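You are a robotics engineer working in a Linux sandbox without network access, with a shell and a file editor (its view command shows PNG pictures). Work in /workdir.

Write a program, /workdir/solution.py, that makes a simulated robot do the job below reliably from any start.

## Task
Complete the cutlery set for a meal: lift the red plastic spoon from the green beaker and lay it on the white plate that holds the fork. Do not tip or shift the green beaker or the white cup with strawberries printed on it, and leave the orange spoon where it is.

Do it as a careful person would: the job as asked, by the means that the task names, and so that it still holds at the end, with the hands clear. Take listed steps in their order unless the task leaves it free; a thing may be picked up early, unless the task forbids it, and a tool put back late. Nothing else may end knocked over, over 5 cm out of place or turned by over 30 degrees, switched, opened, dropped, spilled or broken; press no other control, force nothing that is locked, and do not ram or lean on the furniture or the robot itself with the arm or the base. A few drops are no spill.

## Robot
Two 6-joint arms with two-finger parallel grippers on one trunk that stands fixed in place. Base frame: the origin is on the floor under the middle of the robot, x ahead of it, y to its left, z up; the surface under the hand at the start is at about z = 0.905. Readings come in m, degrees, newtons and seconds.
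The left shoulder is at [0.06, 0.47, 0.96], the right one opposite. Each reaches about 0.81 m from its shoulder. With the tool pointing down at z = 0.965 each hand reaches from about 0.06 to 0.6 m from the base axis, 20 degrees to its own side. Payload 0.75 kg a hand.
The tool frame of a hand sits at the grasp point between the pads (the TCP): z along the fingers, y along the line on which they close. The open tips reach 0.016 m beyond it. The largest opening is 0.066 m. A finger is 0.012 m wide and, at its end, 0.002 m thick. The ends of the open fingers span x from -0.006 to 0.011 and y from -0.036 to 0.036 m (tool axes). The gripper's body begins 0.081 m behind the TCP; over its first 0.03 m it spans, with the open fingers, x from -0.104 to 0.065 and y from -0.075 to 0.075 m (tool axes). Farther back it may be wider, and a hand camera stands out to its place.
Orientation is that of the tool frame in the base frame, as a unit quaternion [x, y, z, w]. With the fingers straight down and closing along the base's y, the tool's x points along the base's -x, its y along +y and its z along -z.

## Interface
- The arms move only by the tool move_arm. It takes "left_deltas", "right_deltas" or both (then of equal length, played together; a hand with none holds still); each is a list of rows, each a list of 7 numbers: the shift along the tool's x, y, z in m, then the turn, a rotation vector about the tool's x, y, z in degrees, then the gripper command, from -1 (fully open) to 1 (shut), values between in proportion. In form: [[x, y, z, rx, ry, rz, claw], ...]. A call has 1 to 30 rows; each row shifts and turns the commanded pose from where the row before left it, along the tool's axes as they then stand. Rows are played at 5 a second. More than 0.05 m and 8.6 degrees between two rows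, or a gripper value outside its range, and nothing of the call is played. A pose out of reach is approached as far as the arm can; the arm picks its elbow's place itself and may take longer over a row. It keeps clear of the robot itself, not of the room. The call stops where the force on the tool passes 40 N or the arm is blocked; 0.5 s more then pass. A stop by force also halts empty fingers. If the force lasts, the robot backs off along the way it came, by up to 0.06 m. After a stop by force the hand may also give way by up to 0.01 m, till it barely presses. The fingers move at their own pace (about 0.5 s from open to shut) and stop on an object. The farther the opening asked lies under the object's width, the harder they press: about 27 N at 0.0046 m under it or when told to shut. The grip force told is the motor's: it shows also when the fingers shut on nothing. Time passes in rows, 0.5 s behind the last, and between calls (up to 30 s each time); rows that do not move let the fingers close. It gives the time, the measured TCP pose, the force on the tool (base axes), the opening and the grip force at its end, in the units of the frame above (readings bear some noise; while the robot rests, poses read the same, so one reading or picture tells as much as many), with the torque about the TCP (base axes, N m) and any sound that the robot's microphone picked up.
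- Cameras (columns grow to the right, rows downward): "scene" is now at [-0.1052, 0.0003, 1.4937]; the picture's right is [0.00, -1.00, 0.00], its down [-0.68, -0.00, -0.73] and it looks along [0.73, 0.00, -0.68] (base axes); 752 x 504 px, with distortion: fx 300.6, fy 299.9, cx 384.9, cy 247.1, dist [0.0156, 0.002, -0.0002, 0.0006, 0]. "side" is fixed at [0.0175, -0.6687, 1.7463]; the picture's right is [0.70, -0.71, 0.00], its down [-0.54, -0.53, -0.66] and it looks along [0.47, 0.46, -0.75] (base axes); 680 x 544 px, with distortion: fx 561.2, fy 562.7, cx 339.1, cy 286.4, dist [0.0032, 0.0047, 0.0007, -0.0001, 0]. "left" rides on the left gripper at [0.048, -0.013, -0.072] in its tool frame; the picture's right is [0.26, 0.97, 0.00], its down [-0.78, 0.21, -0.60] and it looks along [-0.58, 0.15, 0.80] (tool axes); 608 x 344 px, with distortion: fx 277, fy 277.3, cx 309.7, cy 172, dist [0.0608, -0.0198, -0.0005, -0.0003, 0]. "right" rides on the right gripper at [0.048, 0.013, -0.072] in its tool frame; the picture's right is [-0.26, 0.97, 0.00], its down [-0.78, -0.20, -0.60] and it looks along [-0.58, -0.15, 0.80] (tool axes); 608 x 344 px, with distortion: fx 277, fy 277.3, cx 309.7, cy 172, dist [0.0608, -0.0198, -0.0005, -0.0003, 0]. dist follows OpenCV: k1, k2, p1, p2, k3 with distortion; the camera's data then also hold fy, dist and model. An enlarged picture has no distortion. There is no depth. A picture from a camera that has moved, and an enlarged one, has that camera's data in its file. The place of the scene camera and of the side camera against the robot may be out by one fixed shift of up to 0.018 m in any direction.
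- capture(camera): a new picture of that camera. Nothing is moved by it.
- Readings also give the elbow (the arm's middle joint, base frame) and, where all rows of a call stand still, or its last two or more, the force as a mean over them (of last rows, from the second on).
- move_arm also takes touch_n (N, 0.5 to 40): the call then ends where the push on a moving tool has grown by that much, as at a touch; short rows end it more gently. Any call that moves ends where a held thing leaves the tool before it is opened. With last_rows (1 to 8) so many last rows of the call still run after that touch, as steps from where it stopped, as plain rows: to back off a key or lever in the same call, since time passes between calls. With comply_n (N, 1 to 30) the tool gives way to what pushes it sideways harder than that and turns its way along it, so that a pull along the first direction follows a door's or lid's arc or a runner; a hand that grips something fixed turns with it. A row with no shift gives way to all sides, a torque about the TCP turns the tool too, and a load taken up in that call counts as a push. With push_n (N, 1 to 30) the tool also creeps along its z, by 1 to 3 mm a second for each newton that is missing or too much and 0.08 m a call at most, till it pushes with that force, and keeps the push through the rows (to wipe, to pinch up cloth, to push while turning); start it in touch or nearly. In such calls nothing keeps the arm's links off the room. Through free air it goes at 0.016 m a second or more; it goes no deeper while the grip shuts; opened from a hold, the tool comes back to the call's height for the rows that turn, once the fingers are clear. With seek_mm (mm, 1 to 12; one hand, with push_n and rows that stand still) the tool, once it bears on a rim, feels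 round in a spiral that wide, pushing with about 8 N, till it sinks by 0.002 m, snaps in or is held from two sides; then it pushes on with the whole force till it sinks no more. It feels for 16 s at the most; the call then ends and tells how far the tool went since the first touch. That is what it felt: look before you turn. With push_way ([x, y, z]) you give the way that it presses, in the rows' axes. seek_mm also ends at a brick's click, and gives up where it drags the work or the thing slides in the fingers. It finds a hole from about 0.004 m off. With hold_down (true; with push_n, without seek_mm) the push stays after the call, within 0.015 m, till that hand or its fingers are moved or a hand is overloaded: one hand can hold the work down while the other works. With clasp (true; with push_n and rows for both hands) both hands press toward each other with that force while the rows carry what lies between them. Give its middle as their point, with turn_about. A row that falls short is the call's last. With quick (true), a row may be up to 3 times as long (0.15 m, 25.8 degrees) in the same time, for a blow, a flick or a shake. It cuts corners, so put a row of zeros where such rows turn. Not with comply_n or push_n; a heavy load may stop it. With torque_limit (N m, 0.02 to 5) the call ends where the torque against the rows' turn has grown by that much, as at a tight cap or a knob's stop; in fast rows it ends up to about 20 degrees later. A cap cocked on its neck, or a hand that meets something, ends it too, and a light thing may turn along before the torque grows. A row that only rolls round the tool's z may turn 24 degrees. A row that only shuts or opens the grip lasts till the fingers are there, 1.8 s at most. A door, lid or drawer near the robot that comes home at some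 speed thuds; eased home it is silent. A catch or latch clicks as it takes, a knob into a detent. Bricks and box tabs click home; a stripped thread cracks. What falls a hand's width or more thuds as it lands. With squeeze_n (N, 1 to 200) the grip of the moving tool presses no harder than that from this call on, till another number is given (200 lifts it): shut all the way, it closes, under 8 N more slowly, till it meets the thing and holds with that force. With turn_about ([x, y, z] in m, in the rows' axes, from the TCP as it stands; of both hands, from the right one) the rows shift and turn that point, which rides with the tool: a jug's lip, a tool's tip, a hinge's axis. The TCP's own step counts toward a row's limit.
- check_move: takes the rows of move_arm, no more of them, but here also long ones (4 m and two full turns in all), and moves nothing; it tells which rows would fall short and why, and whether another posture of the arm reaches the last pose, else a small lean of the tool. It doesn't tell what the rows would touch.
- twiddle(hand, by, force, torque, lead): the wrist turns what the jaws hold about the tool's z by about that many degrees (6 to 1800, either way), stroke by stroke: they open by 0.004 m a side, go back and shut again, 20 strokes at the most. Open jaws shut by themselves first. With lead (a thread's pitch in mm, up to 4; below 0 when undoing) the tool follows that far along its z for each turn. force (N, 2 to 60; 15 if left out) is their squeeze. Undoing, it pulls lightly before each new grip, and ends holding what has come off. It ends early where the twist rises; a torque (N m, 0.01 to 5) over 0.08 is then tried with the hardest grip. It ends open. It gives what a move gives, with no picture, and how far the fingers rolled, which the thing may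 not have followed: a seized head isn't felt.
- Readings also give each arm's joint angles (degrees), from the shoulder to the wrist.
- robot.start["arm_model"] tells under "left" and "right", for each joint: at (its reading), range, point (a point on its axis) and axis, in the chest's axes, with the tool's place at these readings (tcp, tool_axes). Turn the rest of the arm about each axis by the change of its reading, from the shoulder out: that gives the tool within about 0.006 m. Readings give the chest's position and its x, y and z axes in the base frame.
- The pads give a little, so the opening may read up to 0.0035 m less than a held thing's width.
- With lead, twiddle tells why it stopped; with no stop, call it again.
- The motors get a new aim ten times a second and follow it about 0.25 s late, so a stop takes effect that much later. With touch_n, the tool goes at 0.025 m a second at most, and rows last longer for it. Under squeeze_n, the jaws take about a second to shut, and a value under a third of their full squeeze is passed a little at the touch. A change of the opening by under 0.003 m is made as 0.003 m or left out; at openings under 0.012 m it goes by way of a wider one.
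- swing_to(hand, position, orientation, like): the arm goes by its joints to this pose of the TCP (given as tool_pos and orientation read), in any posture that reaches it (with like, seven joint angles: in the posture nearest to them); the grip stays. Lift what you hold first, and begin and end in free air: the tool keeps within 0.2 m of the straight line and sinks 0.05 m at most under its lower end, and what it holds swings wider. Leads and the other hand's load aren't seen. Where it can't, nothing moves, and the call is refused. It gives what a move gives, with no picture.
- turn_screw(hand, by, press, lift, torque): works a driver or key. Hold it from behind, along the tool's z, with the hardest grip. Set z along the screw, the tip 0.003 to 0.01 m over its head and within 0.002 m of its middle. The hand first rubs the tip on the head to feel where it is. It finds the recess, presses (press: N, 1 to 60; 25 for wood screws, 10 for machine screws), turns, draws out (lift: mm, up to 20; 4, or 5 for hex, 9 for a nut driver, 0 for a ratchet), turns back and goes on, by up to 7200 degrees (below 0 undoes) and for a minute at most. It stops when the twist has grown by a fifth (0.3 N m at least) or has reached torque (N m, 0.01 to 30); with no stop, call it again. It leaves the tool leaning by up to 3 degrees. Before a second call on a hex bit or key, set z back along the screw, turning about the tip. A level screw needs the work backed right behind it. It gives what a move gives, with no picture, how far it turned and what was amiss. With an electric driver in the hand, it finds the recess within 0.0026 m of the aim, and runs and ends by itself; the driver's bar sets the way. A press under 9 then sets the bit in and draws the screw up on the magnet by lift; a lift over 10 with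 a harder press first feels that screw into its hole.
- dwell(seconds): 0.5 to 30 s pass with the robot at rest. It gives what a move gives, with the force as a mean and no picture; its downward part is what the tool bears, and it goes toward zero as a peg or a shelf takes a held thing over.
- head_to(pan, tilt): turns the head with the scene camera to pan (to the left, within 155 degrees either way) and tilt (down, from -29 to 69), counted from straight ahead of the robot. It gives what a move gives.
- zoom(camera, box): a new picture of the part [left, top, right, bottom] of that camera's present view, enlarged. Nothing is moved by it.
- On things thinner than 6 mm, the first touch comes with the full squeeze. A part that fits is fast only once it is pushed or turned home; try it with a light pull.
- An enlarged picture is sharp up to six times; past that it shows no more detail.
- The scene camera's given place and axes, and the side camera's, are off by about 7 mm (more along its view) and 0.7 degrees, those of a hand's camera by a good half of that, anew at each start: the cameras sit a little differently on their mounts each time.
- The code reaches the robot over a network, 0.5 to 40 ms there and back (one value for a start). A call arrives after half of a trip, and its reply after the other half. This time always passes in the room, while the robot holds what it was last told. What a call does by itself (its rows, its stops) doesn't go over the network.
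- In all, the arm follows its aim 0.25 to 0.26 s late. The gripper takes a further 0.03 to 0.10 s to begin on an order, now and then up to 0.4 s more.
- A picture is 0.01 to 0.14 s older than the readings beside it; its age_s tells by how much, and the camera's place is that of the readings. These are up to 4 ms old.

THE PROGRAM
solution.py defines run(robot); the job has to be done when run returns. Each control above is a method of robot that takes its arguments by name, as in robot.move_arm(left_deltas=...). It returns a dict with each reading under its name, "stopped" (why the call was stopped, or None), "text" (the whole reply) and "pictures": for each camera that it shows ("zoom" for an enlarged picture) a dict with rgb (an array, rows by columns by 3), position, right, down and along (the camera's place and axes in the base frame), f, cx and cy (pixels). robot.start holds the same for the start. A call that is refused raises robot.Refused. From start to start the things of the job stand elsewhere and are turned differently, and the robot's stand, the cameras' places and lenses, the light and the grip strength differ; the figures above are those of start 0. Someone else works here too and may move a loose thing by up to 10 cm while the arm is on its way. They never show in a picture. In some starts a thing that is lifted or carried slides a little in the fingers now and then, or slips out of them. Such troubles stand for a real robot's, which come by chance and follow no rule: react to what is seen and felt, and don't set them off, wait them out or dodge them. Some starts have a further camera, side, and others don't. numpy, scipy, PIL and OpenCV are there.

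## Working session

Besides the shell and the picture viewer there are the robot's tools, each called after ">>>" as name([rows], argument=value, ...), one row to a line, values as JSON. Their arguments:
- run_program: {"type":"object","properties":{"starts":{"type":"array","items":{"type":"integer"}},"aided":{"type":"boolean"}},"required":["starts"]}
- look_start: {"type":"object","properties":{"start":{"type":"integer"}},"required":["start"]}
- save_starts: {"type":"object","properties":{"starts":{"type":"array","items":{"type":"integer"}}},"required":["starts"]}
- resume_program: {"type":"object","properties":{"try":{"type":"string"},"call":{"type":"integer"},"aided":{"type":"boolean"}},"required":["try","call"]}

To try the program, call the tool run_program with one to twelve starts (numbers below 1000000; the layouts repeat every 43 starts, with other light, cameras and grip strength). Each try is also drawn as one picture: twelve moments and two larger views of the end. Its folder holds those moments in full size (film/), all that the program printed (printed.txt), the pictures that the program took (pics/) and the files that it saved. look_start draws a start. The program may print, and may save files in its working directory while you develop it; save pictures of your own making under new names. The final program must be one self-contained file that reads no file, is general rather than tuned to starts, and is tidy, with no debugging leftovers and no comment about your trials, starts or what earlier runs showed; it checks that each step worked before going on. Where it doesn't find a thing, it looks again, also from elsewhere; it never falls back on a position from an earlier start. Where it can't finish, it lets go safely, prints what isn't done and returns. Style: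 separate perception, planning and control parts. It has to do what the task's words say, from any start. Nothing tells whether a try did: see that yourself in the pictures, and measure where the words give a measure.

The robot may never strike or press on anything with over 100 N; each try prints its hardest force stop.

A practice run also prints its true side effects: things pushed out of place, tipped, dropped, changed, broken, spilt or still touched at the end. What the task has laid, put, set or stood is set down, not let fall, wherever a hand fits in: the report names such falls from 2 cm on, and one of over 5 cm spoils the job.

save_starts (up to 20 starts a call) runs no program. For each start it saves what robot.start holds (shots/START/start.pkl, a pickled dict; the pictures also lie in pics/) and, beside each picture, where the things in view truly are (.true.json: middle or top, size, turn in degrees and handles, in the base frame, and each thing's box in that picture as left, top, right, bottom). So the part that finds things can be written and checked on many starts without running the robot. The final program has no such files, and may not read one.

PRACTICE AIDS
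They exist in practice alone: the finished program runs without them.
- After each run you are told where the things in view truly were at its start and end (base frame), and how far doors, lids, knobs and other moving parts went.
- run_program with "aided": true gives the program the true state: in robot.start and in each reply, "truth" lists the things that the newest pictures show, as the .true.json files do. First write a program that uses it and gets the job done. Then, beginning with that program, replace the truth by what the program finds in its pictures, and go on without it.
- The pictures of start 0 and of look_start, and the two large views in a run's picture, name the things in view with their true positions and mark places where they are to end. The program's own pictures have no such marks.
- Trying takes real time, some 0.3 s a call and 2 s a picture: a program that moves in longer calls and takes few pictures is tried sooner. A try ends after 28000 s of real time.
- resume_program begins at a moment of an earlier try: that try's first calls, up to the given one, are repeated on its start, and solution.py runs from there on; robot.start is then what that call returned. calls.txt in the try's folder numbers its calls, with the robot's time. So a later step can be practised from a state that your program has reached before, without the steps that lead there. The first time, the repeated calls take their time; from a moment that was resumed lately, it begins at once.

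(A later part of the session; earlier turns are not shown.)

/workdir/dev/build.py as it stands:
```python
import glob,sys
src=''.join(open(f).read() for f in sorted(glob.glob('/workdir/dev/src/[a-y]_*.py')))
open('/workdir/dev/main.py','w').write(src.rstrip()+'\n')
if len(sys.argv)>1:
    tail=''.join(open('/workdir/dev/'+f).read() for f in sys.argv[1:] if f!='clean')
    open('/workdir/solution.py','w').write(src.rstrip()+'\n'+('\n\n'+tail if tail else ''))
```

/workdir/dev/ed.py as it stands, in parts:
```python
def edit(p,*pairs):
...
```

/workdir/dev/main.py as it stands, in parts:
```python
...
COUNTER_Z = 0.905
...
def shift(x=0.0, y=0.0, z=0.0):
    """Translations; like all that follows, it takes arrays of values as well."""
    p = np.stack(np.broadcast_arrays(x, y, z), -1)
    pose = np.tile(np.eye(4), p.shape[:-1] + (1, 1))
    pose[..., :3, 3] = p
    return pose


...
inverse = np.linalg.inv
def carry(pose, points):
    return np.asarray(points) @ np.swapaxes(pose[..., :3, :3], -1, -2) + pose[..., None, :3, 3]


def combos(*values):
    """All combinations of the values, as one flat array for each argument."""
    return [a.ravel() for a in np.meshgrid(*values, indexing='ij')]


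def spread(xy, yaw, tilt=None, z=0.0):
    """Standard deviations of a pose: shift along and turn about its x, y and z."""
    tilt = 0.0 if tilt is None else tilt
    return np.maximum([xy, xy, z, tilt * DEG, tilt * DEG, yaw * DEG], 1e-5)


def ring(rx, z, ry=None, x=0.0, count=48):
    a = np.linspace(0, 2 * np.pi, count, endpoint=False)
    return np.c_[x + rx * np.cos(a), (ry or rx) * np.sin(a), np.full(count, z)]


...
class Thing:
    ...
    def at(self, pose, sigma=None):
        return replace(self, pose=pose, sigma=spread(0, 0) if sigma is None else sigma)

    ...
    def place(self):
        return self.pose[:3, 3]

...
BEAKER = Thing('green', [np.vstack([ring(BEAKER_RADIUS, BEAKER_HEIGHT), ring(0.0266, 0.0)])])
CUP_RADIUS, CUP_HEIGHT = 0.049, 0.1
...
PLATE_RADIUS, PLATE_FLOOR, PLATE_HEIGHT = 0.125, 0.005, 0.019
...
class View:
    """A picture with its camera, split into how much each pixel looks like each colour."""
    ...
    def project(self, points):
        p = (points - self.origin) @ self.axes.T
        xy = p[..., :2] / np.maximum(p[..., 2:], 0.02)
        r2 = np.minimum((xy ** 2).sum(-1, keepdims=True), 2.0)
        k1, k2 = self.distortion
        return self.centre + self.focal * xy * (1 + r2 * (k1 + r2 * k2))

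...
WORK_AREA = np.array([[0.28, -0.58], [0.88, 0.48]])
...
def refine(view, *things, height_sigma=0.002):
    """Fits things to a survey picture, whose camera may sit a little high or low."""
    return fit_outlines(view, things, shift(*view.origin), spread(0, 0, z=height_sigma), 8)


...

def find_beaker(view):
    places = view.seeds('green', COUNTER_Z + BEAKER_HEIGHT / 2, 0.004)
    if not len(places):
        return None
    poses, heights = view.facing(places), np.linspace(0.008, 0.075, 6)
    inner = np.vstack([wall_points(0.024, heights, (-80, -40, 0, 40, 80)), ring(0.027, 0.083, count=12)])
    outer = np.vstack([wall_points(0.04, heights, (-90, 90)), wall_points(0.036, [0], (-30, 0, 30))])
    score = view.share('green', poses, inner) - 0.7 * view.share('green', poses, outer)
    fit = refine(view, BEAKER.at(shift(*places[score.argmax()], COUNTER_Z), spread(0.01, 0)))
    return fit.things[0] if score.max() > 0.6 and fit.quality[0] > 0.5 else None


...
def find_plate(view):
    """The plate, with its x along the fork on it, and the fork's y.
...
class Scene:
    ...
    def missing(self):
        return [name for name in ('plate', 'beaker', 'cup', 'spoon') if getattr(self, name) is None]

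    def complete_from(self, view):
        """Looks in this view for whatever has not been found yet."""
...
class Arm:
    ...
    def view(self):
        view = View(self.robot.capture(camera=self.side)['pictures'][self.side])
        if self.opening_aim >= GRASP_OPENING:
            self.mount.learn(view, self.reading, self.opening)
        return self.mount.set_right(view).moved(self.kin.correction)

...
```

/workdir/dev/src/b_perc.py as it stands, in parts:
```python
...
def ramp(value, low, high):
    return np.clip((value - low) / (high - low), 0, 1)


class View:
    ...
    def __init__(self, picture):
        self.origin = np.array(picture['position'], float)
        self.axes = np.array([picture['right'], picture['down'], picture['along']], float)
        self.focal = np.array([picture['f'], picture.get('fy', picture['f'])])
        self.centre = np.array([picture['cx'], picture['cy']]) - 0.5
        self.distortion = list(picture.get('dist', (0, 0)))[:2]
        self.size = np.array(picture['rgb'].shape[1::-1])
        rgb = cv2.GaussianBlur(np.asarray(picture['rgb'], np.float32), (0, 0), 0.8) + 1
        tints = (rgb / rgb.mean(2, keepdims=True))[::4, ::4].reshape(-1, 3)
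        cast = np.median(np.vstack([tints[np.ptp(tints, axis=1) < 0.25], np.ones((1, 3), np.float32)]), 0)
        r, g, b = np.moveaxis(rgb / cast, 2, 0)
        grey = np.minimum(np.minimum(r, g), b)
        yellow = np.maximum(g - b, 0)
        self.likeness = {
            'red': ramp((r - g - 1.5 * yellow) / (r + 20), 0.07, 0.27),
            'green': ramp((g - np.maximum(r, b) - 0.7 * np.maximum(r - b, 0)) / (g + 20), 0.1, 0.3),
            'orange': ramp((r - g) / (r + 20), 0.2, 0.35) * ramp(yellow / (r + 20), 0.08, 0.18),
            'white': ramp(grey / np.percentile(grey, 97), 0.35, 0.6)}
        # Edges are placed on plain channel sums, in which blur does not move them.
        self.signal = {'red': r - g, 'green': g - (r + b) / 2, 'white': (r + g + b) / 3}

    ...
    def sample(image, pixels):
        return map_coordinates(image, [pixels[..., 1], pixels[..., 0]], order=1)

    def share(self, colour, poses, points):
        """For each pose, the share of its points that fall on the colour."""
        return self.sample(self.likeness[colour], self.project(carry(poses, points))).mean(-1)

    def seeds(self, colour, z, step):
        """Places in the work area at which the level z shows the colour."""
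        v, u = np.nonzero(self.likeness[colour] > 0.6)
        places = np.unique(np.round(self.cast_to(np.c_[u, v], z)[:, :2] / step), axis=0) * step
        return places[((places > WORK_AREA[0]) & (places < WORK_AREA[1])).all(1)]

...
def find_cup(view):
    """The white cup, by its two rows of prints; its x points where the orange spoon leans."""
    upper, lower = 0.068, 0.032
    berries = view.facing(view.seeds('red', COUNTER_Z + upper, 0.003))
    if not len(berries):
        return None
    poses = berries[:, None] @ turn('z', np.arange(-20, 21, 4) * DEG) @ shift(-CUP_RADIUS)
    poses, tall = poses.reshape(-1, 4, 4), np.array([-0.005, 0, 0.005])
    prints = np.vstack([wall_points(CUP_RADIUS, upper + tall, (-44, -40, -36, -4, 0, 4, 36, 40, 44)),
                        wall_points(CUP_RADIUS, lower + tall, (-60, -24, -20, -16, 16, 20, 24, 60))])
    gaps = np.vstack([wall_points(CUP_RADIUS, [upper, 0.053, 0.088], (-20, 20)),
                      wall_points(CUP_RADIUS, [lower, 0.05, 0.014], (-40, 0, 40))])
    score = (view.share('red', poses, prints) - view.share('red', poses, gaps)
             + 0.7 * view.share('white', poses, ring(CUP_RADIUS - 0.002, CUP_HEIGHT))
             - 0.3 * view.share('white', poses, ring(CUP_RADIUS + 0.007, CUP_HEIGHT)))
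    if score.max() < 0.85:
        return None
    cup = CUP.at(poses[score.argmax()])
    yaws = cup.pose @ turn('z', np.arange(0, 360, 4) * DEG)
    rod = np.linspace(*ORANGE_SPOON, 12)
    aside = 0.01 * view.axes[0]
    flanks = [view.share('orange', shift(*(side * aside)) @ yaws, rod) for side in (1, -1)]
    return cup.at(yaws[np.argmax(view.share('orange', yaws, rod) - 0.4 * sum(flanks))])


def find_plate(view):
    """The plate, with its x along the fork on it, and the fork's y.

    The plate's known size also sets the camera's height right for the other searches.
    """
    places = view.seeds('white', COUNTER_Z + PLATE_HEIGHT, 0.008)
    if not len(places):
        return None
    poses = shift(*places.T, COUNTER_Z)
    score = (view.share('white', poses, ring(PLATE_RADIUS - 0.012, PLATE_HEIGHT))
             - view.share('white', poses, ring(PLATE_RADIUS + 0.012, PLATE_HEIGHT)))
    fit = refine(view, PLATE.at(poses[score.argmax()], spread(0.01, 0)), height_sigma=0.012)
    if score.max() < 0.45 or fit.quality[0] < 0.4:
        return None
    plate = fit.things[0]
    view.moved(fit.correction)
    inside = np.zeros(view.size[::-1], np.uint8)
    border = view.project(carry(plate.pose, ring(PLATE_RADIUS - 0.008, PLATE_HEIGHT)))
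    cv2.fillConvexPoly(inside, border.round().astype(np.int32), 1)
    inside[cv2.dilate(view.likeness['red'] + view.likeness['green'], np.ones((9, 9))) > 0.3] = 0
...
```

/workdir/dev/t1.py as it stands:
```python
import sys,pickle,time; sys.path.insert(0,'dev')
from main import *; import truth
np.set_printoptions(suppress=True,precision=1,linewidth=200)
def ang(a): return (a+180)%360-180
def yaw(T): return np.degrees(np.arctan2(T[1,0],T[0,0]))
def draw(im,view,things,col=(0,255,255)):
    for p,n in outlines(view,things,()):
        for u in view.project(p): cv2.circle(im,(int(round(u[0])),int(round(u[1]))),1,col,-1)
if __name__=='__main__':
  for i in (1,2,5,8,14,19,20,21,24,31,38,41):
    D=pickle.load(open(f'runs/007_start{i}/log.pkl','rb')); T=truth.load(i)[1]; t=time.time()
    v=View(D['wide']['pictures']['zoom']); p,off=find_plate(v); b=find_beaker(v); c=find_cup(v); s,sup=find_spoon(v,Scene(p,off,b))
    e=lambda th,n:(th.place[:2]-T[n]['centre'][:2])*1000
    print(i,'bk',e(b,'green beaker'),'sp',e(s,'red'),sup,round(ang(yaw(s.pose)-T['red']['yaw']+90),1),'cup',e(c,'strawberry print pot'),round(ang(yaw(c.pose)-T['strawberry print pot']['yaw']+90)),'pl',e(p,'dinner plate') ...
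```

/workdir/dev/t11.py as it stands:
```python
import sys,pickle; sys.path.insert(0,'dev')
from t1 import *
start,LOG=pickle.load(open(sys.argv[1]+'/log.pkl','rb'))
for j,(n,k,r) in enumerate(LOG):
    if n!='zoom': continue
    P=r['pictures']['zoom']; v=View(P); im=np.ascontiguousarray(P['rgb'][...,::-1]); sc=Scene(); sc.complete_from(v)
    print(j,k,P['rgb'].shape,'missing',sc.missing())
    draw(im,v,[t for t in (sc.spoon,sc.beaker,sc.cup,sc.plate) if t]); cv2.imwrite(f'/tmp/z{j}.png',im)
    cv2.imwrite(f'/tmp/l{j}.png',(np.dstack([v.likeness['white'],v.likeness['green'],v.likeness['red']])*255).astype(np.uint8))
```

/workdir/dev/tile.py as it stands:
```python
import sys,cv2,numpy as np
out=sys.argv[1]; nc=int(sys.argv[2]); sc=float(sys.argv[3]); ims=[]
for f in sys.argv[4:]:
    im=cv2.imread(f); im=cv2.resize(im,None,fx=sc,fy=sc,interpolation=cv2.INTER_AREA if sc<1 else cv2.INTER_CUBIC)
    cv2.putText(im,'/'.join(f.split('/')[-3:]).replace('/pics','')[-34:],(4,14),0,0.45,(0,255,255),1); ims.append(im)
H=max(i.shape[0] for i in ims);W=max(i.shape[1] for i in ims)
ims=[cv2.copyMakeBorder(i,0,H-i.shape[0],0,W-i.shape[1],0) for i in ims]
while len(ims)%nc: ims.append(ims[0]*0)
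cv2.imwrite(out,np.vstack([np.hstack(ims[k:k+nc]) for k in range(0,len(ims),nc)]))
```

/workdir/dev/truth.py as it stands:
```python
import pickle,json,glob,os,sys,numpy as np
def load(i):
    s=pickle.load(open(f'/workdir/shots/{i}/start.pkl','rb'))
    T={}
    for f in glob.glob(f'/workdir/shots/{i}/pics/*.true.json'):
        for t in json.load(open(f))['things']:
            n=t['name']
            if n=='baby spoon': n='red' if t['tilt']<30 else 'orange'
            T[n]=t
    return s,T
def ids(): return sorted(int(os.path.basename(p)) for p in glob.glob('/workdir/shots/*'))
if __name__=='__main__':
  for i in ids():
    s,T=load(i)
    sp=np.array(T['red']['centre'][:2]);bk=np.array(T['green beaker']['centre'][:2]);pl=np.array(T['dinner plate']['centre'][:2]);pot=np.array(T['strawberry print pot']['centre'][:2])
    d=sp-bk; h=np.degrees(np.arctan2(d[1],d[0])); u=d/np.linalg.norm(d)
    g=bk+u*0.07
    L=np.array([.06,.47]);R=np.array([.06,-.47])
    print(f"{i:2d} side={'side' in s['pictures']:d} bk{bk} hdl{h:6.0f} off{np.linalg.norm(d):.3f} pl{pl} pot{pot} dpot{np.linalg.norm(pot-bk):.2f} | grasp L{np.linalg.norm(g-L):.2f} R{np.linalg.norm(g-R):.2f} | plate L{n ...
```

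View /workdir/runs/018_start271/pics/005_zoom.png

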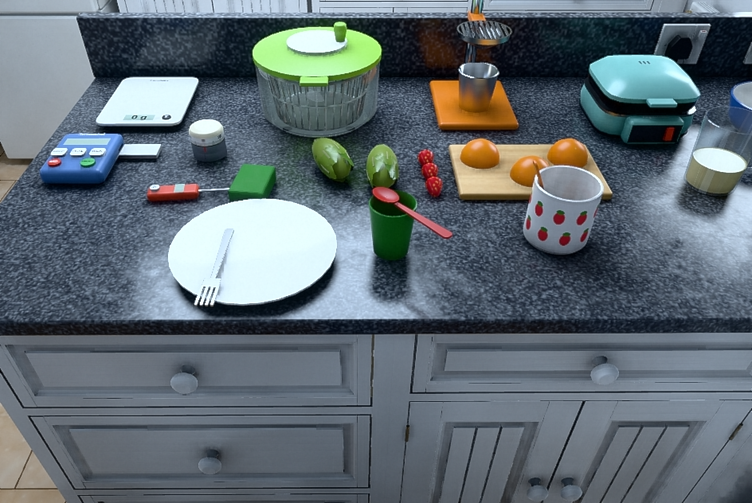

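```bash
cd /workdir && python3 dev/t11.py runs/018_start271; cat runs/018_start271/notes.txt | head -30; cat runs/018_start271/calls.txt | cut -c1-150 | head -20; nproc
```

```text
4 {'camera': 'scene', 'box': [205, 171, 582, 286]} (503, 752, 3) missing ['plate', 'spoon']
6 {'camera': 'scene', 'box': [148, 163, 672, 327]} (503, 752, 3) missing ['plate', 'spoon']
8 {'camera': 'side', 'box': [118, 148, 680, 544]} (545, 680, 3) missing ['plate', 'spoon']
Traceback (most recent call last):
  File "solution.py", line 1588, in run
    try: Job(Proxy(robot)).carry_out()
         ~~~~~~~~~~~~~~~~~~~~~~~~~~~^^
  File "solution.py", line 1517, in carry_out
    if self.attempt(self.step):
       ~~~~~~~~~~~~^^^^^^^^^^^
  File "solution.py", line 1498, in attempt
    return action(*args)
  File "solution.py", line 1490, in step
    self.survey()
    ~~~~~~~~~~~^^
  File "solution.py", line 1567, in f
    try: r=old(s,*a,**k); return r
           ~~~^^^^^^^^^^
  File "solution.py", line 1321, in survey
    for view in self.viewpoints():
                ~~~~~~~~~~~~~~~^^
  File "solution.py", line 1312, in viewpoints
    self.travel(arm, arm.kin.solve(above))
    ~~~~~~~~~~~^^^^^^^^^^^^^^^^^^^^^^^^^^^
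  File "solution.py", line 1284, in travel
    arm.travel(q, self.room_for(arm))
    ~~~~~~~~~~^^^^^^^^^^^^^^^^^^^^^^^
  File "solution.py", line 1155, in travel
    if self.move(plan_route(self.kin, self.joints, goal, gap_of)):
       ~~~~~~~~~^^^^^^^^^^^^^^^^^^^^^^^^^^^^^^^^^^^^^^^^^^^^^^^^^
  File "solution.py", line 1137, in move
    for q in waypoints:
             ^^^^^^^^^
1 2.0 s swing_to
2 3.5 s swing_to
3 4.7 s head_to
4 4.8 s capture
5 4.8 s zoom
6 5.4 s capture
7 5.4 s zoom
8 5.6 s capture
9 5.7 s zoom
2
```

```bash
cd /workdir && cat > dev/t13.py <<'E'
import sys,pickle,glob,os; sys.path.insert(0,'dev')
import numpy as np
# cache all logged scene/side zooms with the true plate place
import truth
out=[]
for d in sorted(glob.glob('runs/0*')):
    f=d+'/log.pkl'
    if not os.path.exists(f): continue
    st=int(d.split('start')[1]); D=pickle.load(open(f,'rb'))
    if isinstance(D,dict):
        for k,v in D.items():
            if isinstance(v,dict) and 'pictures' in v and 'zoom' in v['pictures']: out.append((d,st,k,v['pictures']['zoom']))
        continue
    for j,(n,k,r) in enumerate(D[1]):
        if n=='zoom': out.append((d,st,f"{j}{k['camera']}",r['pictures']['zoom']))
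pickle.dump(out,open('/tmp/zooms.pkl','wb')); print(len(out))
E
python3 dev/t13.py; ls shots | tr '\n' ' '; python3 dev/tile.py /tmp/t.png 2 0.8 /tmp/l4.png /tmp/l6.png /tmp/l8.png /tmp/z8.png
```

```text
0 1 10 1000 1001 1002 1003 1004 1005 1006 1007 1008 1009 1010 1011 1012 1013 1014 1015 1016 1017 1018 1019 11 12 13 14 15 16 17 18 19 2 20 21 22 23 24 25 26 27 28 29 3 30 31 32 33 34 35 36 37 38 39 4 40 41 42 43 44 45 46 47 48 49 5 50 51 52 53 54 55 56 57 58 59 6 7 8 9 Traceback (most recent call last):
  File "/workdir/dev/t13.py", line 14, in <module>
    for j,(n,k,r) in enumerate(D[1]):
          ^^^^^^^
ValueError: too many values to unpack (expected 3)
```

View /tmp/t.png

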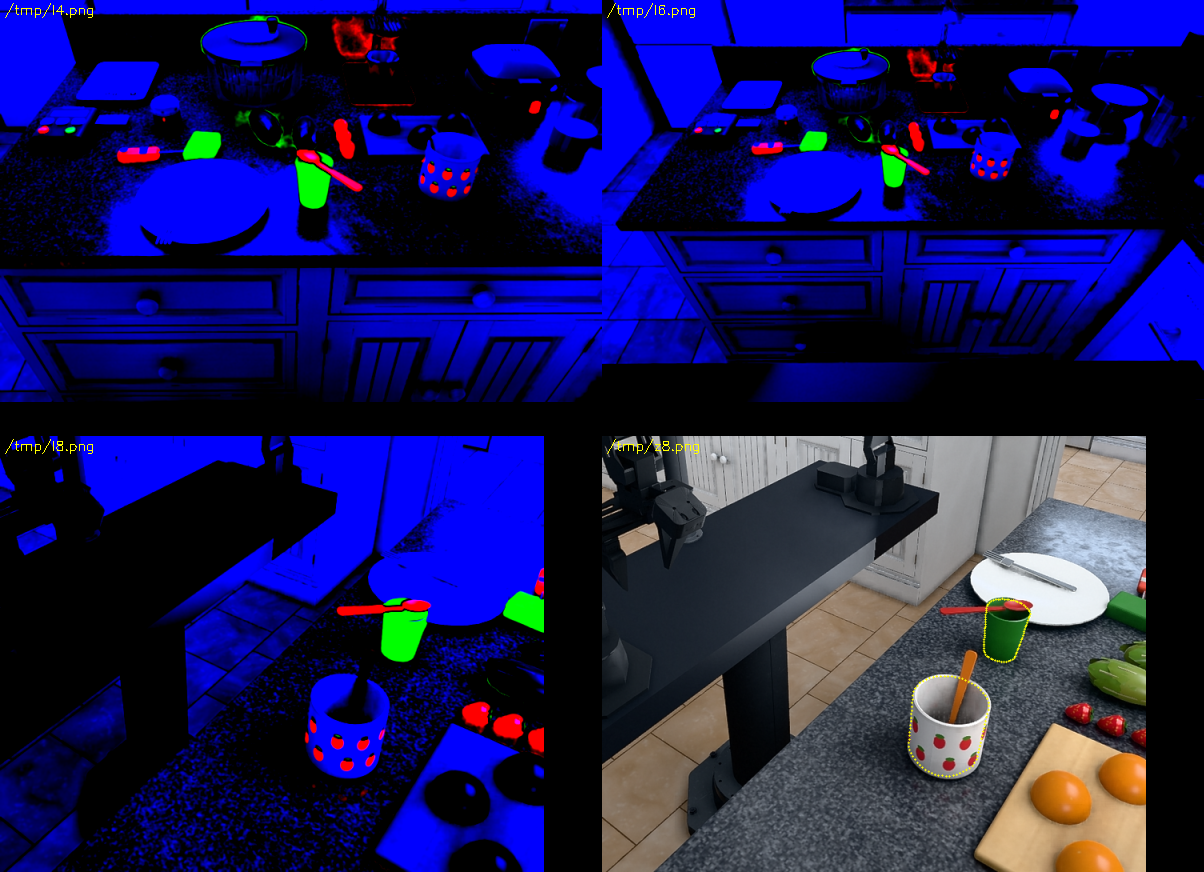

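```bash
cd /workdir && cat > dev/t13.py <<'E'
import sys,pickle,glob,os; sys.path.insert(0,'dev')
import numpy as np
out=[]
for d in sorted(glob.glob('runs/0*')):
    f=d+'/log.pkl'
    if not os.path.exists(f): continue
    st=int(d.split('start')[1]); D=pickle.load(open(f,'rb'))
    if isinstance(D,dict):
        for k,v in D.items():
            if isinstance(v,dict) and 'pictures' in v and 'zoom' in v['pictures']: out.append((d,st,k,v['pictures']['zoom']))
        continue
    try:
      for j,e in enumerate(D[1]):
        n,k,r=e[0],e[1],e[-1]
        if n=='zoom': out.append((d,st,f"{j}{k['camera']}",r['pictures']['zoom']))
    except Exception as ex: print('skip',d,ex)
pickle.dump(out,open('/tmp/zooms.pkl','wb')); print(len(out))
import collections; print(collections.Counter(o[2].lstrip('0123456789') for o in out))
E
python3 dev/t13.py; python3 - <<'E'
import sys; sys.path.insert(0,'/workdir/dev')
import truth,numpy as np
for a,b in ((0,43),(1,44),(5,48),(11,1000),(12,1001)):
    for i in (a,b):
        T=truth.load(i)[1]; print(i,T['dinner plate']['centre'],T['red']['centre'],T['green beaker']['centre'])
print(T.keys())
E
```

```text
skip runs/004_start0 0
skip runs/005_start0 0
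skip runs/005_start7 0
284
Counter({'scene': 270, 'wide': 12, 'side': 2})
0 [0.61, 0.2, 0.914] [0.542, -0.078, 0.993] [0.506, -0.084, 0.948]
43 [0.61, 0.2, 0.914] [0.542, -0.078, 0.993] [0.506, -0.084, 0.948]
1 [0.61, 0.15, 0.914] [0.642, -0.112, 0.993] [0.636, -0.076, 0.948]
44 [0.61, 0.15, 0.914] [0.642, -0.112, 0.993] [0.636, -0.076, 0.948]
5 [0.56, 0.15, 0.914] [0.615, -0.045, 0.993] [0.578, -0.043, 0.948]
48 [0.56, 0.15, 0.914] [0.615, -0.046, 0.993] [0.578, -0.043, 0.948]
11 [0.61, 0.15, 0.914] [0.666, -0.067, 0.993] [0.662, -0.104, 0.948]
1000 [0.61, 0.15, 0.914] [0.666, -0.067, 0.993] [0.662, -0.104, 0.948]
12 [0.61, 0.2, 0.914] [0.584, -0.03, 0.993] [0.614, -0.009, 0.948]
1001 [0.61, 0.2, 0.914] [0.584, -0.03, 0.993] [0.614, -0.009, 0.948]
dict_keys(['red', 'dinner plate', 'green beaker', 'strawberry print pot', 'fork', 'orange'])
```

```bash
cd /workdir && cat > dev/t14.py <<'E'
import sys,pickle,time; sys.path.insert(0,'dev')
from main import *; import truth
from multiprocessing import Pool
np.set_printoptions(suppress=True,precision=1,linewidth=200)
def ang(a): return (a+180)%360-180
def yaw(T): return np.degrees(np.arctan2(T[1,0],T[0,0]))
def fakezoom(P,area):
    whole=View(P); c=whole.project(np.stack(combos(*np.transpose(area),(COUNTER_Z,COUNTER_Z+0.1)),-1))
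    lo,hi=np.clip([c.min(0),c.max(0)],0,whole.size).astype(int)
    k=min(whole.size/(hi-lo)); mid=(lo+hi)/2; o=mid-whole.size/2/k
    M=np.array([[k,0,-(o[0]*k)+0.5*k-0.5],[0,k,-(o[1]*k)+0.5*k-0.5]])
    Q=dict(P); Q['rgb']=cv2.warpAffine(np.asarray(P['rgb']),M,tuple(int(x) for x in whole.size),flags=cv2.INTER_CUBIC)
    Q['f']=P['f']*k; Q['fy']=P.get('fy',P['f'])*k; Q['cx']=(P['cx']-o[0])*k; Q['cy']=(P['cy']-o[1])*k
    return Q
def cases():
    out=[(f'{d[5:]}:{k}',st%43,P,k in('4scene','wide') or st==271) for d,st,k,P in pickle.load(open('/tmp/zooms.pkl','rb'))]
    for i in truth.ids():
        s=truth.load(i)[0]
        out.append((f'shot{i}:scene',i%43,fakezoom(s['pictures']['scene'],[[0.4,-0.46],[0.82,0.42]]),True))
        if 'side' in s['pictures']: out.append((f'shot{i}:side',i%43,fakezoom(s['pictures']['side'],WORK_AREA),True))
    return out
def one(j):
    name,lay,P,first=C[j]; T=TR[lay]; v=View(P); r={'name':name}
    e=lambda th,n:(th.place[:2]-T[n]['centre'][:2])*1000
    if first and FULL:
        sc=Scene(); sc.complete_from(v); f=sc.plate and (sc.plate,sc.fork_y)
        r['missing']=sc.missing()
        for a,n in (('beaker','green beaker'),('cup','strawberry print pot'),('spoon','red')):
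            if getattr(sc,a): r[a]=e(getattr(sc,a),n)
        if sc.spoon: r['syaw']=ang(yaw(sc.spoon.pose)-T['red']['yaw']+90); r['sup']=sc.support
    else: f=find_plate(v)
    if f:
        r['plate']=e(f[0],'dinner plate')
        fk=carry(inverse(f[0].pose),[np.array(T['fork']['centre'])+np.r_[r['plate']/1000,0]])[0]
        r['fork']=(fk[1]-f[1])*1000; r['fyaw']=(yaw(f[0].pose)-T['fork']['yaw']+180)%180-90
    return r
if __name__=='__main__':
    FULL='full' in sys.argv; C=cases(); TR={i:truth.load(i)[1] for i in range(43)}
    with Pool(2) as p: R=p.map(one,range(len(C)),4)
    pickle.dump(R,open('/tmp/'+sys.argv[1]+'.pkl','wb'))
    print(len(R),'no plate',[r['name'] for r in R if 'plate' not in r])
    for r in R:
        bad=[]
        if 'plate' in r and np.linalg.norm(r['plate'])>35: bad.append(('plate',r['plate']))
        if 'fork' in r and (abs(r['fork'])>15 or abs(r['fyaw'])>14): bad.append(('fork',round(r['fork']),round(r['fyaw'])))
        if r.get('missing') and 'plate' in r: bad.append(r['missing'])
        for a in ('beaker','cup','spoon'):
            if a in r and np.linalg.norm(r[a]-r.get('plate',0))>22: bad.append((a,r[a]-r.get('plate',0)))
        if 'syaw' in r and (abs(r['syaw'])>8 or r['sup']!='rim'): bad.append(('syaw',round(r['syaw']),r['sup']))
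        if bad: print(r['name'],bad)
    for kind in ('scene','side'):
      for a in ('beaker','cup','spoon'):
        x=np.array([r[a]-r['plate'] for r in R if a in r and 'plate' in r and kind in r['name']])
        if len(x): print(kind,a,len(x),'median',np.median(x,0),'mad',np.median(abs(x-np.median(x,0)),0)*1.5)
E
export OMP_NUM_THREADS=1; time python3 dev/t14.py base full
```

```text
444 no plate ['009_start20:149scene', '009_start21:46scene', '011_start129:53scene', '011_start20:43scene', '018_start271:4scene', '018_start271:6scene', '018_start271:8side', '018_start275:48scene', 'shot4:scene', 'shot5:scene', 'shot8:scene', 'shot12:scene', 'shot18:scene', 'shot20:scene', 'shot21:scene', 'shot24:scene', 'shot25:scene', 'shot29:scene', 'shot31:scene', 'shot32:scene', 'shot34:scene', 'shot36:scene', 'shot41:scene', 'shot43:scene', 'shot44:scene', 'shot48:scene', 'shot54:scene', 'shot55:scene', 'shot58:scene', 'shot1001:scene', 'shot1003:side', 'shot1006:scene', 'shot1007:scene', 'shot1009:scene', 'shot1014:scene', 'shot1016:scene']
013_start62:4scene [('plate', array([42.2, -2.7]))]
013_start62:72scene [('plate', array([42.3, -2.8]))]
014_start53:4scene [['beaker', 'spoon']]
014_start81:49scene [('fork', 3, -21)]
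017_start53:4scene [['beaker', 'spoon']]
018_start259:49scene [('fork', -9, 15)]
018_start262:47scene [('fork', -15, 19)]
018_start267:46scene [('fork', -17, 15)]
018_start270:50scene [('fork', -5, 15)]
018_start271:4scene [('beaker', array([21.5,  8.1])), ('cup', array([24.4,  0.7]))]
018_start271:6scene [('beaker', array([22.5,  7.9])), ('cup', array([24.4,  0.7]))]
018_start271:8side [('beaker', array([-17.9,  22.9])), ('cup', array([-17.5,  16.3]))]
shot0:scene [('fork', 39, -1)]
shot1:scene [['beaker', 'cup', 'spoon']]
shot2:scene [['cup']]
shot4:scene [('beaker', array([29.2, 11.4])), ('cup', array([33. ,  7.4]))]
shot6:scene [('fork', 72, -5), ['beaker', 'spoon']]
shot9:scene [('fork', 62, 11)]
shot10:scene [['beaker', 'spoon']]
shot11:scene [['beaker', 'cup', 'spoon']]
shot12:side [('fork', -45, -45)]
shot13:scene [['beaker', 'cup', 'spoon']]
shot14:scene [('fork', 23, -1), ['cup']]
shot18:side [('fork', -32, -37)]
shot19:scene [['beaker', 'cup', 'spoon']]
shot20:scene [('beaker', array([43.8,  7.1])), ('cup', array([34.9,  0.9]))]
shot22:scene [('fork', 56, -5)]
shot23:side [['beaker', 'spoon']]
shot25:scene [('cup', array([ 24.7, -10.8]))]
shot26:scene [('fork', 37, 3)]
shot27:scene [('fork', 27, -1), ['beaker', 'spoon']]
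shot28:scene [('fork', 88, -5)]
shot29:side [['beaker', 'spoon']]
shot31:side [('fork', 19, -1)]
shot33:scene [('fork', 31, -1)]
shot33:side [('plate', array([-1.9, 35.4]))]
shot35:scene [('fork', 47, 15)]
shot36:scene [('beaker', array([51.3, -5.8])), ('cup', array([ 43.6, -15.4]))]
shot36:side [('fork', -17, -45)]
shot37:scene [('fork', 43, -1)]
shot37:side [('fork', 19, -1)]
shot38:scene [('fork', 52, 35), ['beaker', 'cup', 'spoon']]
shot39:scene [['beaker', 'spoon']]
shot40:scene [['beaker', 'cup', 'spoon']]
shot42:scene [('fork', -41, -1)]
shot43:side [('fork', 16, -5)]
shot45:scene [('fork', -41, -1), ['cup']]
shot47:scene [('fork', 39, -1)]
shot48:side [('fork', 19, -1)]
shot49:scene [('fork', 17, 3)]
shot50:scene [['beaker', 'spoon']]
shot51:scene [('fork', -16, 7), ['beaker', 'cup', 'spoon']]
shot52:scene [('fork', 12, -29)]
shot52:side [('beaker', array([226.4, 270.7])), ('spoon', array([ 18.5, -46.8])), ('syaw', 0, 'floor')]
shot53:scene [['beaker', 'spoon']]
shot56:scene [('fork', -23, 3), ['beaker', 'cup', 'spoon']]
shot57:side [['beaker', 'spoon']]
shot58:side [['beaker', 'spoon']]
shot59:scene [('fork', -21, -1)]
shot1000:scene [('fork', -19, 3), ['beaker', 'cup', 'spoon']]
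shot1002:scene [('fork', 19, -1), ['beaker', 'cup', 'spoon']]
shot1004:scene [('fork', 21, 3)]
shot1005:scene [['beaker', 'spoon']]
shot1006:scene [('beaker', array([26.6,  8.3])), ('cup', array([29.5, -2. ]))]
shot1007:scene [('cup', array([25.5,  2.7]))]
shot1008:scene [['beaker', 'cup', 'spoon']]
shot1009:scene [('beaker', array([45.5,  2.5]))]
shot1010:scene [['beaker', 'cup', 'spoon']]
shot1012:scene [('fork', 25, 19), ['beaker', 'cup', 'spoon']]
shot1013:scene [('fork', 3, -17)]
shot1014:side [('fork', 19, -1)]
shot1016:scene [('cup', array([ 30.9, -18.7]))]
shot1017:side [['cup']]
shot1018:side [('plate', array([-1.7, 36.3])), ('fork', 19, -1)]
shot1019:scene [('fork', 47, -1)]
shot1019:side [('fork', -32, -41)]
scene beaker 103 median [ 0.4 -0.3] mad [2.8 1.1]
scene cup 109 median [-0.9 -0.2] mad [5.4 3.1]
scene spoon 103 median [ 0.5 -0.3] mad [3.4 1.5]
side beaker 75 median [0.3 0.1] mad [1.1 0.8]
side cup 78 median [0.7 0.5] mad [2.4 2. ]
side spoon 75 median [ 0.2 -0. ] mad [1.2 1. ]
real	1m43.290s
user	3m4.581s
sys	0m11.788s
```

```bash
cd /workdir && cp -r dev/src /tmp/src_before_glare && python3 - <<'E'
import sys; sys.path.insert(0,'dev'); from ed import edit
edit('b_perc.py',
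("""        grey = np.minimum(np.minimum(r, g), b)
""","""        grey = np.minimum(np.minimum(r, g), b)
        grey /= np.percentile(grey, 97)
"""),
("""            'white': ramp(grey / np.percentile(grey, 97), 0.35, 0.6)}
""","""            'pale': ramp(grey, 0.35, 0.6),
            'white': ramp(grey, 0.3, 1.0)}  # graded, so that china stands out from glare
"""),
("""0.7 * view.share('white', poses, ring(CUP_RADIUS - 0.002""","""0.7 * view.share('pale', poses, ring(CUP_RADIUS - 0.002"""),
("""0.3 * view.share('white', poses, ring(CUP_RADIUS + 0.007""","""0.3 * view.share('pale', poses, ring(CUP_RADIUS + 0.007"""),
("""    places = view.seeds('white', COUNTER_Z + PLATE_HEIGHT, 0.008)
""","""    places = view.seeds('pale', COUNTER_Z + PLATE_HEIGHT, 0.008)
"""),
("""    score = (view.share('white', poses, ring(PLATE_RADIUS - 0.012, PLATE_HEIGHT))
             - view.share('white', poses, ring(PLATE_RADIUS + 0.012, PLATE_HEIGHT)))
""","""    inner, outer = (view.colour_at('white', poses, ring(PLATE_RADIUS + side * 0.012, PLATE_HEIGHT))
                    for side in (-1, 1))
    score = ramp(inner - outer, 0.05, 0.35).mean(-1)
"""),
("""    def share(self, colour, poses, points):
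        \"\"\"For each pose, the share of its points that fall on the colour.\"\"\"
        return self.sample(self.likeness[colour], self.project(carry(poses, points))).mean(-1)
""","""    def colour_at(self, colour, poses, points):
        return self.sample(self.likeness[colour], self.project(carry(poses, points)))

    def share(self, colour, poses, points):
        \"\"\"For each pose, the share of its points that fall on the colour.\"\"\"
        return self.colour_at(colour, poses, points).mean(-1)
"""))
E
python3 dev/build.py dbg.py; export OMP_NUM_THREADS=1; time python3 dev/t14.py new full | grep -v "^shot.*scene"; python3 dev/t11.py runs/017_start53
```

```text
444 no plate ['009_start20:149scene', '009_start21:46scene', '011_start160:51scene', '011_start20:43scene', '014_start61:49scene', 'shot5:scene', 'shot12:scene', 'shot18:scene', 'shot20:scene', 'shot21:scene', 'shot25:scene', 'shot27:scene', 'shot29:scene', 'shot32:scene', 'shot34:scene', 'shot48:scene', 'shot52:scene', 'shot54:scene', 'shot55:scene', 'shot1001:scene', 'shot1003:side', 'shot1007:scene', 'shot1011:scene', 'shot1014:scene']
013_start62:4scene [('plate', array([42.2, -2.7]))]
013_start62:72scene [('plate', array([42.3, -2.8]))]
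014_start81:49scene [('fork', 3, -21)]
017_start53:4scene [['beaker', 'spoon']]
018_start259:49scene [('fork', -9, 15)]
018_start262:47scene [('fork', -15, 19)]
018_start267:46scene [('fork', -17, 15)]
018_start270:50scene [('fork', -5, 15)]
018_start271:8side [('plate', array([-19.1,  32.3])), ('fork', 19, -1)]
shot12:side [('fork', -45, -45)]
shot18:side [('fork', -32, -37)]
shot23:side [['beaker', 'spoon']]
shot29:side [('plate', array([-3.9, 38.1])), ['beaker', 'spoon']]
shot31:side [('fork', 19, -1)]
shot33:side [('plate', array([-3.9, 44.9])), ('fork', 23, -1)]
shot36:side [('fork', -17, -45)]
shot37:side [('fork', 19, -1)]
shot43:side [('fork', 19, -1)]
shot48:side [('fork', 19, -1)]
shot52:side [('beaker', array([226.5, 270.7])), ('spoon', array([ 18.6, -46.9])), ('syaw', 0, 'floor')]
shot57:side [['beaker', 'spoon']]
shot58:side [['beaker', 'spoon']]
shot1004:side [('fork', 19, -1)]
shot1014:side [('fork', 19, -1)]
shot1017:side [['cup']]
shot1019:side [('fork', -32, -41)]
scene beaker 113 median [0.7 0.1] mad [2.7 0.8]
scene cup 119 median [-0.8  0.8] mad [4.6 2.5]
scene spoon 113 median [0.6 0.2] mad [3.  1.2]
side beaker 76 median [0.4 0.1] mad [1.4 0.8]
side cup 79 median [0.6 0.6] mad [2.3 2.3]
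side spoon 76 median [0.3 0. ] mad [1.4 1. ]
4 {'camera': 'scene', 'box': [165, 155, 623, 295]} (503, 752, 3) missing ['beaker', 'spoon']
6 {'camera': 'scene', 'box': [96, 145, 732, 345]} (503, 752, 3) missing ['beaker', 'spoon']
8 {'camera': 'side', 'box': [0, 104, 680, 544]} (545, 680, 3) missing []
29 {'camera': 'scene', 'box': [136, 160, 394, 321]} (503, 752, 3) missing ['cup', 'spoon']
50 {'camera': 'scene', 'box': [165, 155, 623, 295]} (503, 752, 3) missing []
real	1m43.371s
user	3m6.481s
sys	0m11.183s
```

```bash
cd /workdir && python3 dev/tile.py /tmp/t.png 2 0.9 /tmp/z4.png /tmp/l4.png
```

```text
(no output)
```

View /tmp/t.png

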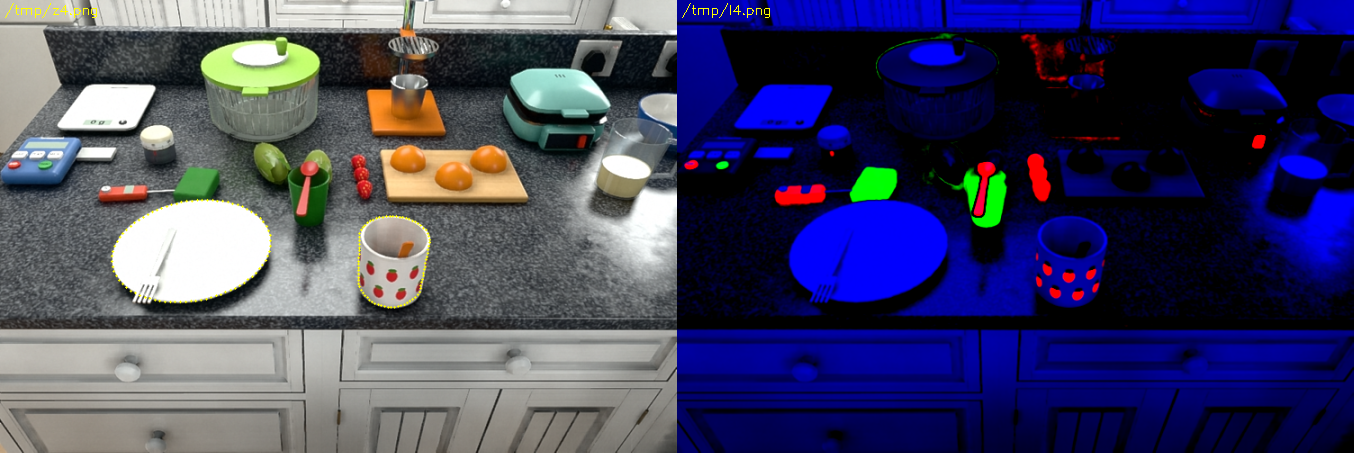

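```bash
cd /workdir && cat > dev/t15.py <<'E'
import sys; sys.path.insert(0,'dev')
from t14 import *
from t1 import draw
C=cases(); fs=[]
for name,lay,P,first in C:
    if name not in sys.argv[1:]: continue
    v=View(P); sc=Scene(); sc.complete_from(v); T=truth.load(lay)[1]
    im=np.ascontiguousarray(np.asarray(P['rgb'])[...,::-1]); draw(im,v,[t for t in (sc.spoon,sc.beaker,sc.cup,sc.plate) if t])
    if sc.plate:
        a,b=v.project(sc.fork).astype(int); cv2.line(im,tuple(map(int,a)),tuple(map(int,b)),(255,0,255),1)
    f=f"/tmp/{name.replace(':','_')}.png"; cv2.imwrite(f,im); fs.append(f); print(name,sc.missing())
import os; os.system('python3 dev/tile.py /tmp/t.png 3 0.75 '+' '.join(fs))
E
python3 dev/t15.py shot23:side shot29:side shot52:side shot57:side shot58:side shot1017:side
```

```text
shot23:side ['beaker', 'spoon']
shot29:side ['beaker', 'spoon']
shot52:side []
shot57:side ['beaker', 'spoon']
shot58:side ['beaker', 'spoon']
shot1017:side ['cup']
```

View /tmp/t.png

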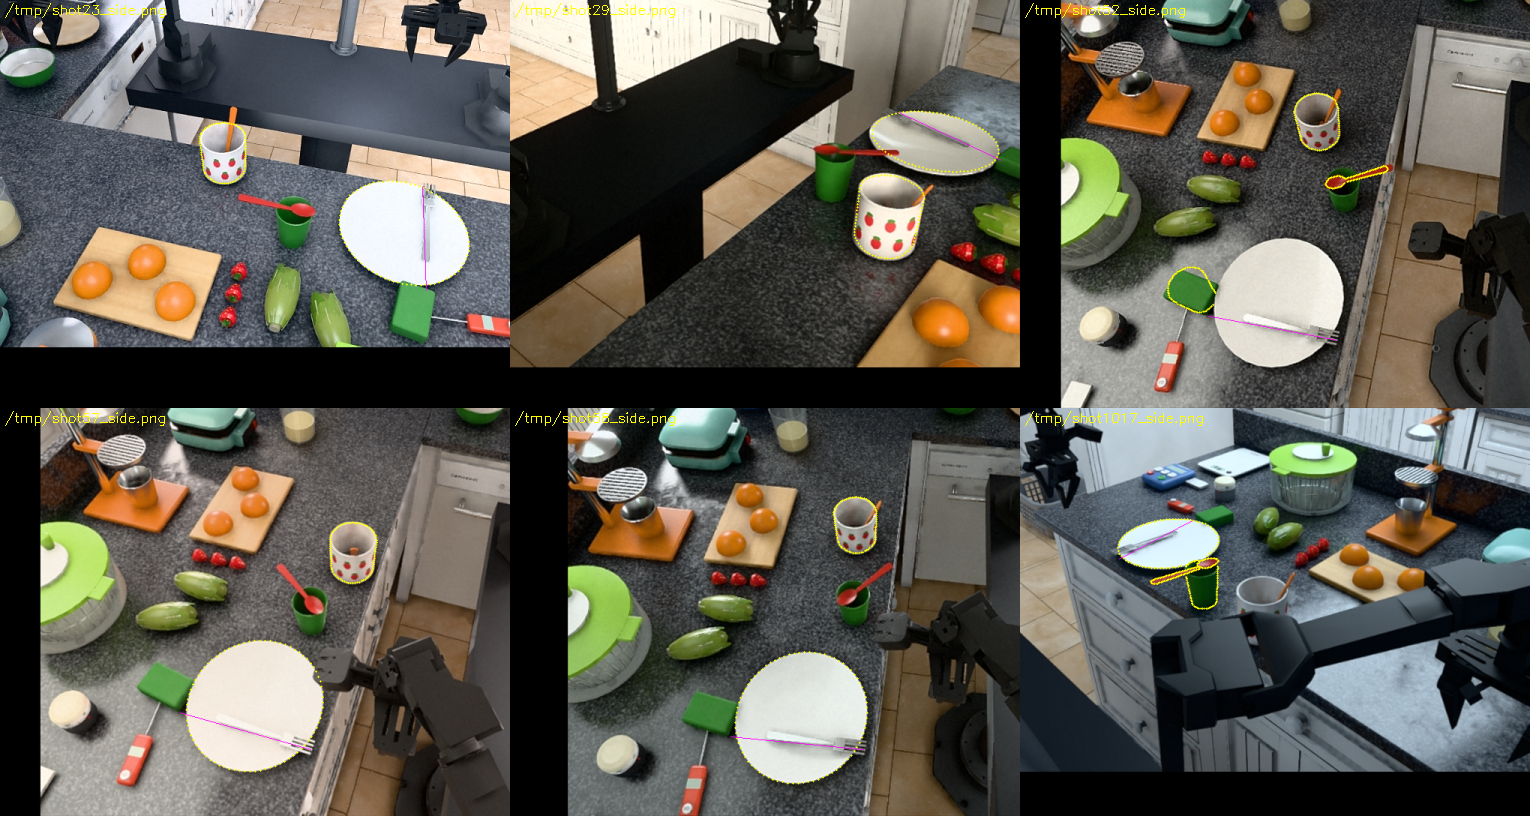

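```bash
cd /workdir && python3 - <<'E'
import sys; sys.path.insert(0,'dev'); from ed import edit
edit('b_perc.py',
("""    score = view.share('green', poses, inner) - 0.7 * view.share('green', poses, outer)
    fit = refine(view, BEAKER.at(shift(*places[score.argmax()], COUNTER_Z), spread(0.01, 0)))
    return fit.things[0] if score.max() > 0.6 and fit.quality[0] > 0.5 else None
""","""    score = (view.share('green', poses, inner) + 0.8 * view.share('red', poses, inner)  # the spoon hides some
             - 0.7 * view.share('green', poses, outer))
    fits = [refine(view, BEAKER.at(shift(*place, COUNTER_Z), spread(0.01, 0)))
            for place in peaks(places, score, 0.55)]
    if DEBUG is not None: DEBUG.append([(f.things[0].place[:2], f.match, score[np.linalg.norm(places-f.things[0].place[:2],axis=1)<0.02].max(initial=0)) for f in fits])
    fit = max(fits, key=lambda fit: fit.match, default=None)
    return fit.things[0] if fit and fit.match > 0.5 else None
"""),
("""def find_beaker(view):
""","""DEBUG = None
def peaks(places, score, least):
    \"\"\"The few best places with at least this score that lie well apart.\"\"\"
    for _ in range(3):
        if score.max() > least:
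            yield places[score.argmax()]
        score = np.where(np.linalg.norm(places - places[score.argmax()], axis=1) < 0.04, -np.inf, score)


def find_beaker(view):
"""))
E
python3 dev/build.py dbg.py; cat > dev/t16.py <<'E'
import sys; sys.path.insert(0,'dev')
from t14 import *
import main
def two(j):
    name,lay,P,first=C[j]
    if not first: return None
    v=View(P); f=find_plate(v); main.DEBUG=[]; find_beaker(v)
    if not f: return None
    off=f[0].place[:2]-TR[lay]['dinner plate']['centre'][:2]
    return name,[(np.linalg.norm(p-off-TR[lay]['green beaker']['centre'][:2])<0.025,round(m,2),round(float(s),2)) for p,m,s in (main.DEBUG[0] if main.DEBUG else [])]
C=cases(); TR={i:truth.load(i)[1] for i in range(43)}
with Pool(2) as p: R=[r for r in p.map(two,range(len(C)),4) if r]
for kind in ('real','shot.*scene','side'):
    import re
    rs=[r for r in R if (re.search(kind,r[0]) if kind!='real' else not r[0].startswith('shot'))]
    good=sorted((m,s) for r in rs for ok,m,s in r[1] if ok); bad=sorted(((m,s) for r in rs for ok,m,s in r[1] if not ok),reverse=True)
    print(kind,len(rs),'true',len(good),[(float(a),b) for a,b in good[:10]],'\n  false',len(bad),[(float(a),b) for a,b in bad[:10]])
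E
OMP_NUM_THREADS=1 python3 dev/t16.py
```

```text
real 87 true 95 [(0.2, 0.91), (0.22, 0.89), (0.25, 0.79), (0.25, 0.85), (0.28, 0.81), (0.46, 0.93), (0.69, 0.89), (0.7, 0.98), (0.72, 0.93), (0.72, 0.97)] 
  false 128 [(0.32, 0.86), (0.31, 0.86), (0.31, 0.85), (0.3, 0.83), (0.3, 0.83), (0.3, 0.78), (0.3, 0.77), (0.3, 0.74), (0.29, 0.86), (0.29, 0.84)]
shot.*scene 62 true 56 [(0.16, 0.76), (0.24, 0.78), (0.24, 0.8), (0.31, 0.58), (0.36, 0.86), (0.39, 0.86), (0.41, 0.84), (0.41, 0.88), (0.42, 0.76), (0.44, 0.9)] 
  false 58 [(0.38, 0.57), (0.35, 0.59), (0.32, 0.8), (0.29, 0.87), (0.29, 0.82), (0.29, 0.77), (0.29, 0.75), (0.28, 0.81), (0.28, 0.75), (0.28, 0.69)]
side 80 true 83 [(0.22, 0.76), (0.44, 0.95), (0.57, 0.74), (0.61, 0.71), (0.62, 0.8), (0.66, 0.88), (0.68, 0.93), (0.69, 0.9), (0.71, 0.76), (0.71, 0.93)] 
  false 99 [(0.55, 0.94), (0.46, 0.95), (0.39, 0.79), (0.38, 0.77), (0.36, 0.87), (0.35, 0.88), (0.35, 0.85), (0.33, 0.6), (0.32, 0.62), (0.31, 0.86)]
```

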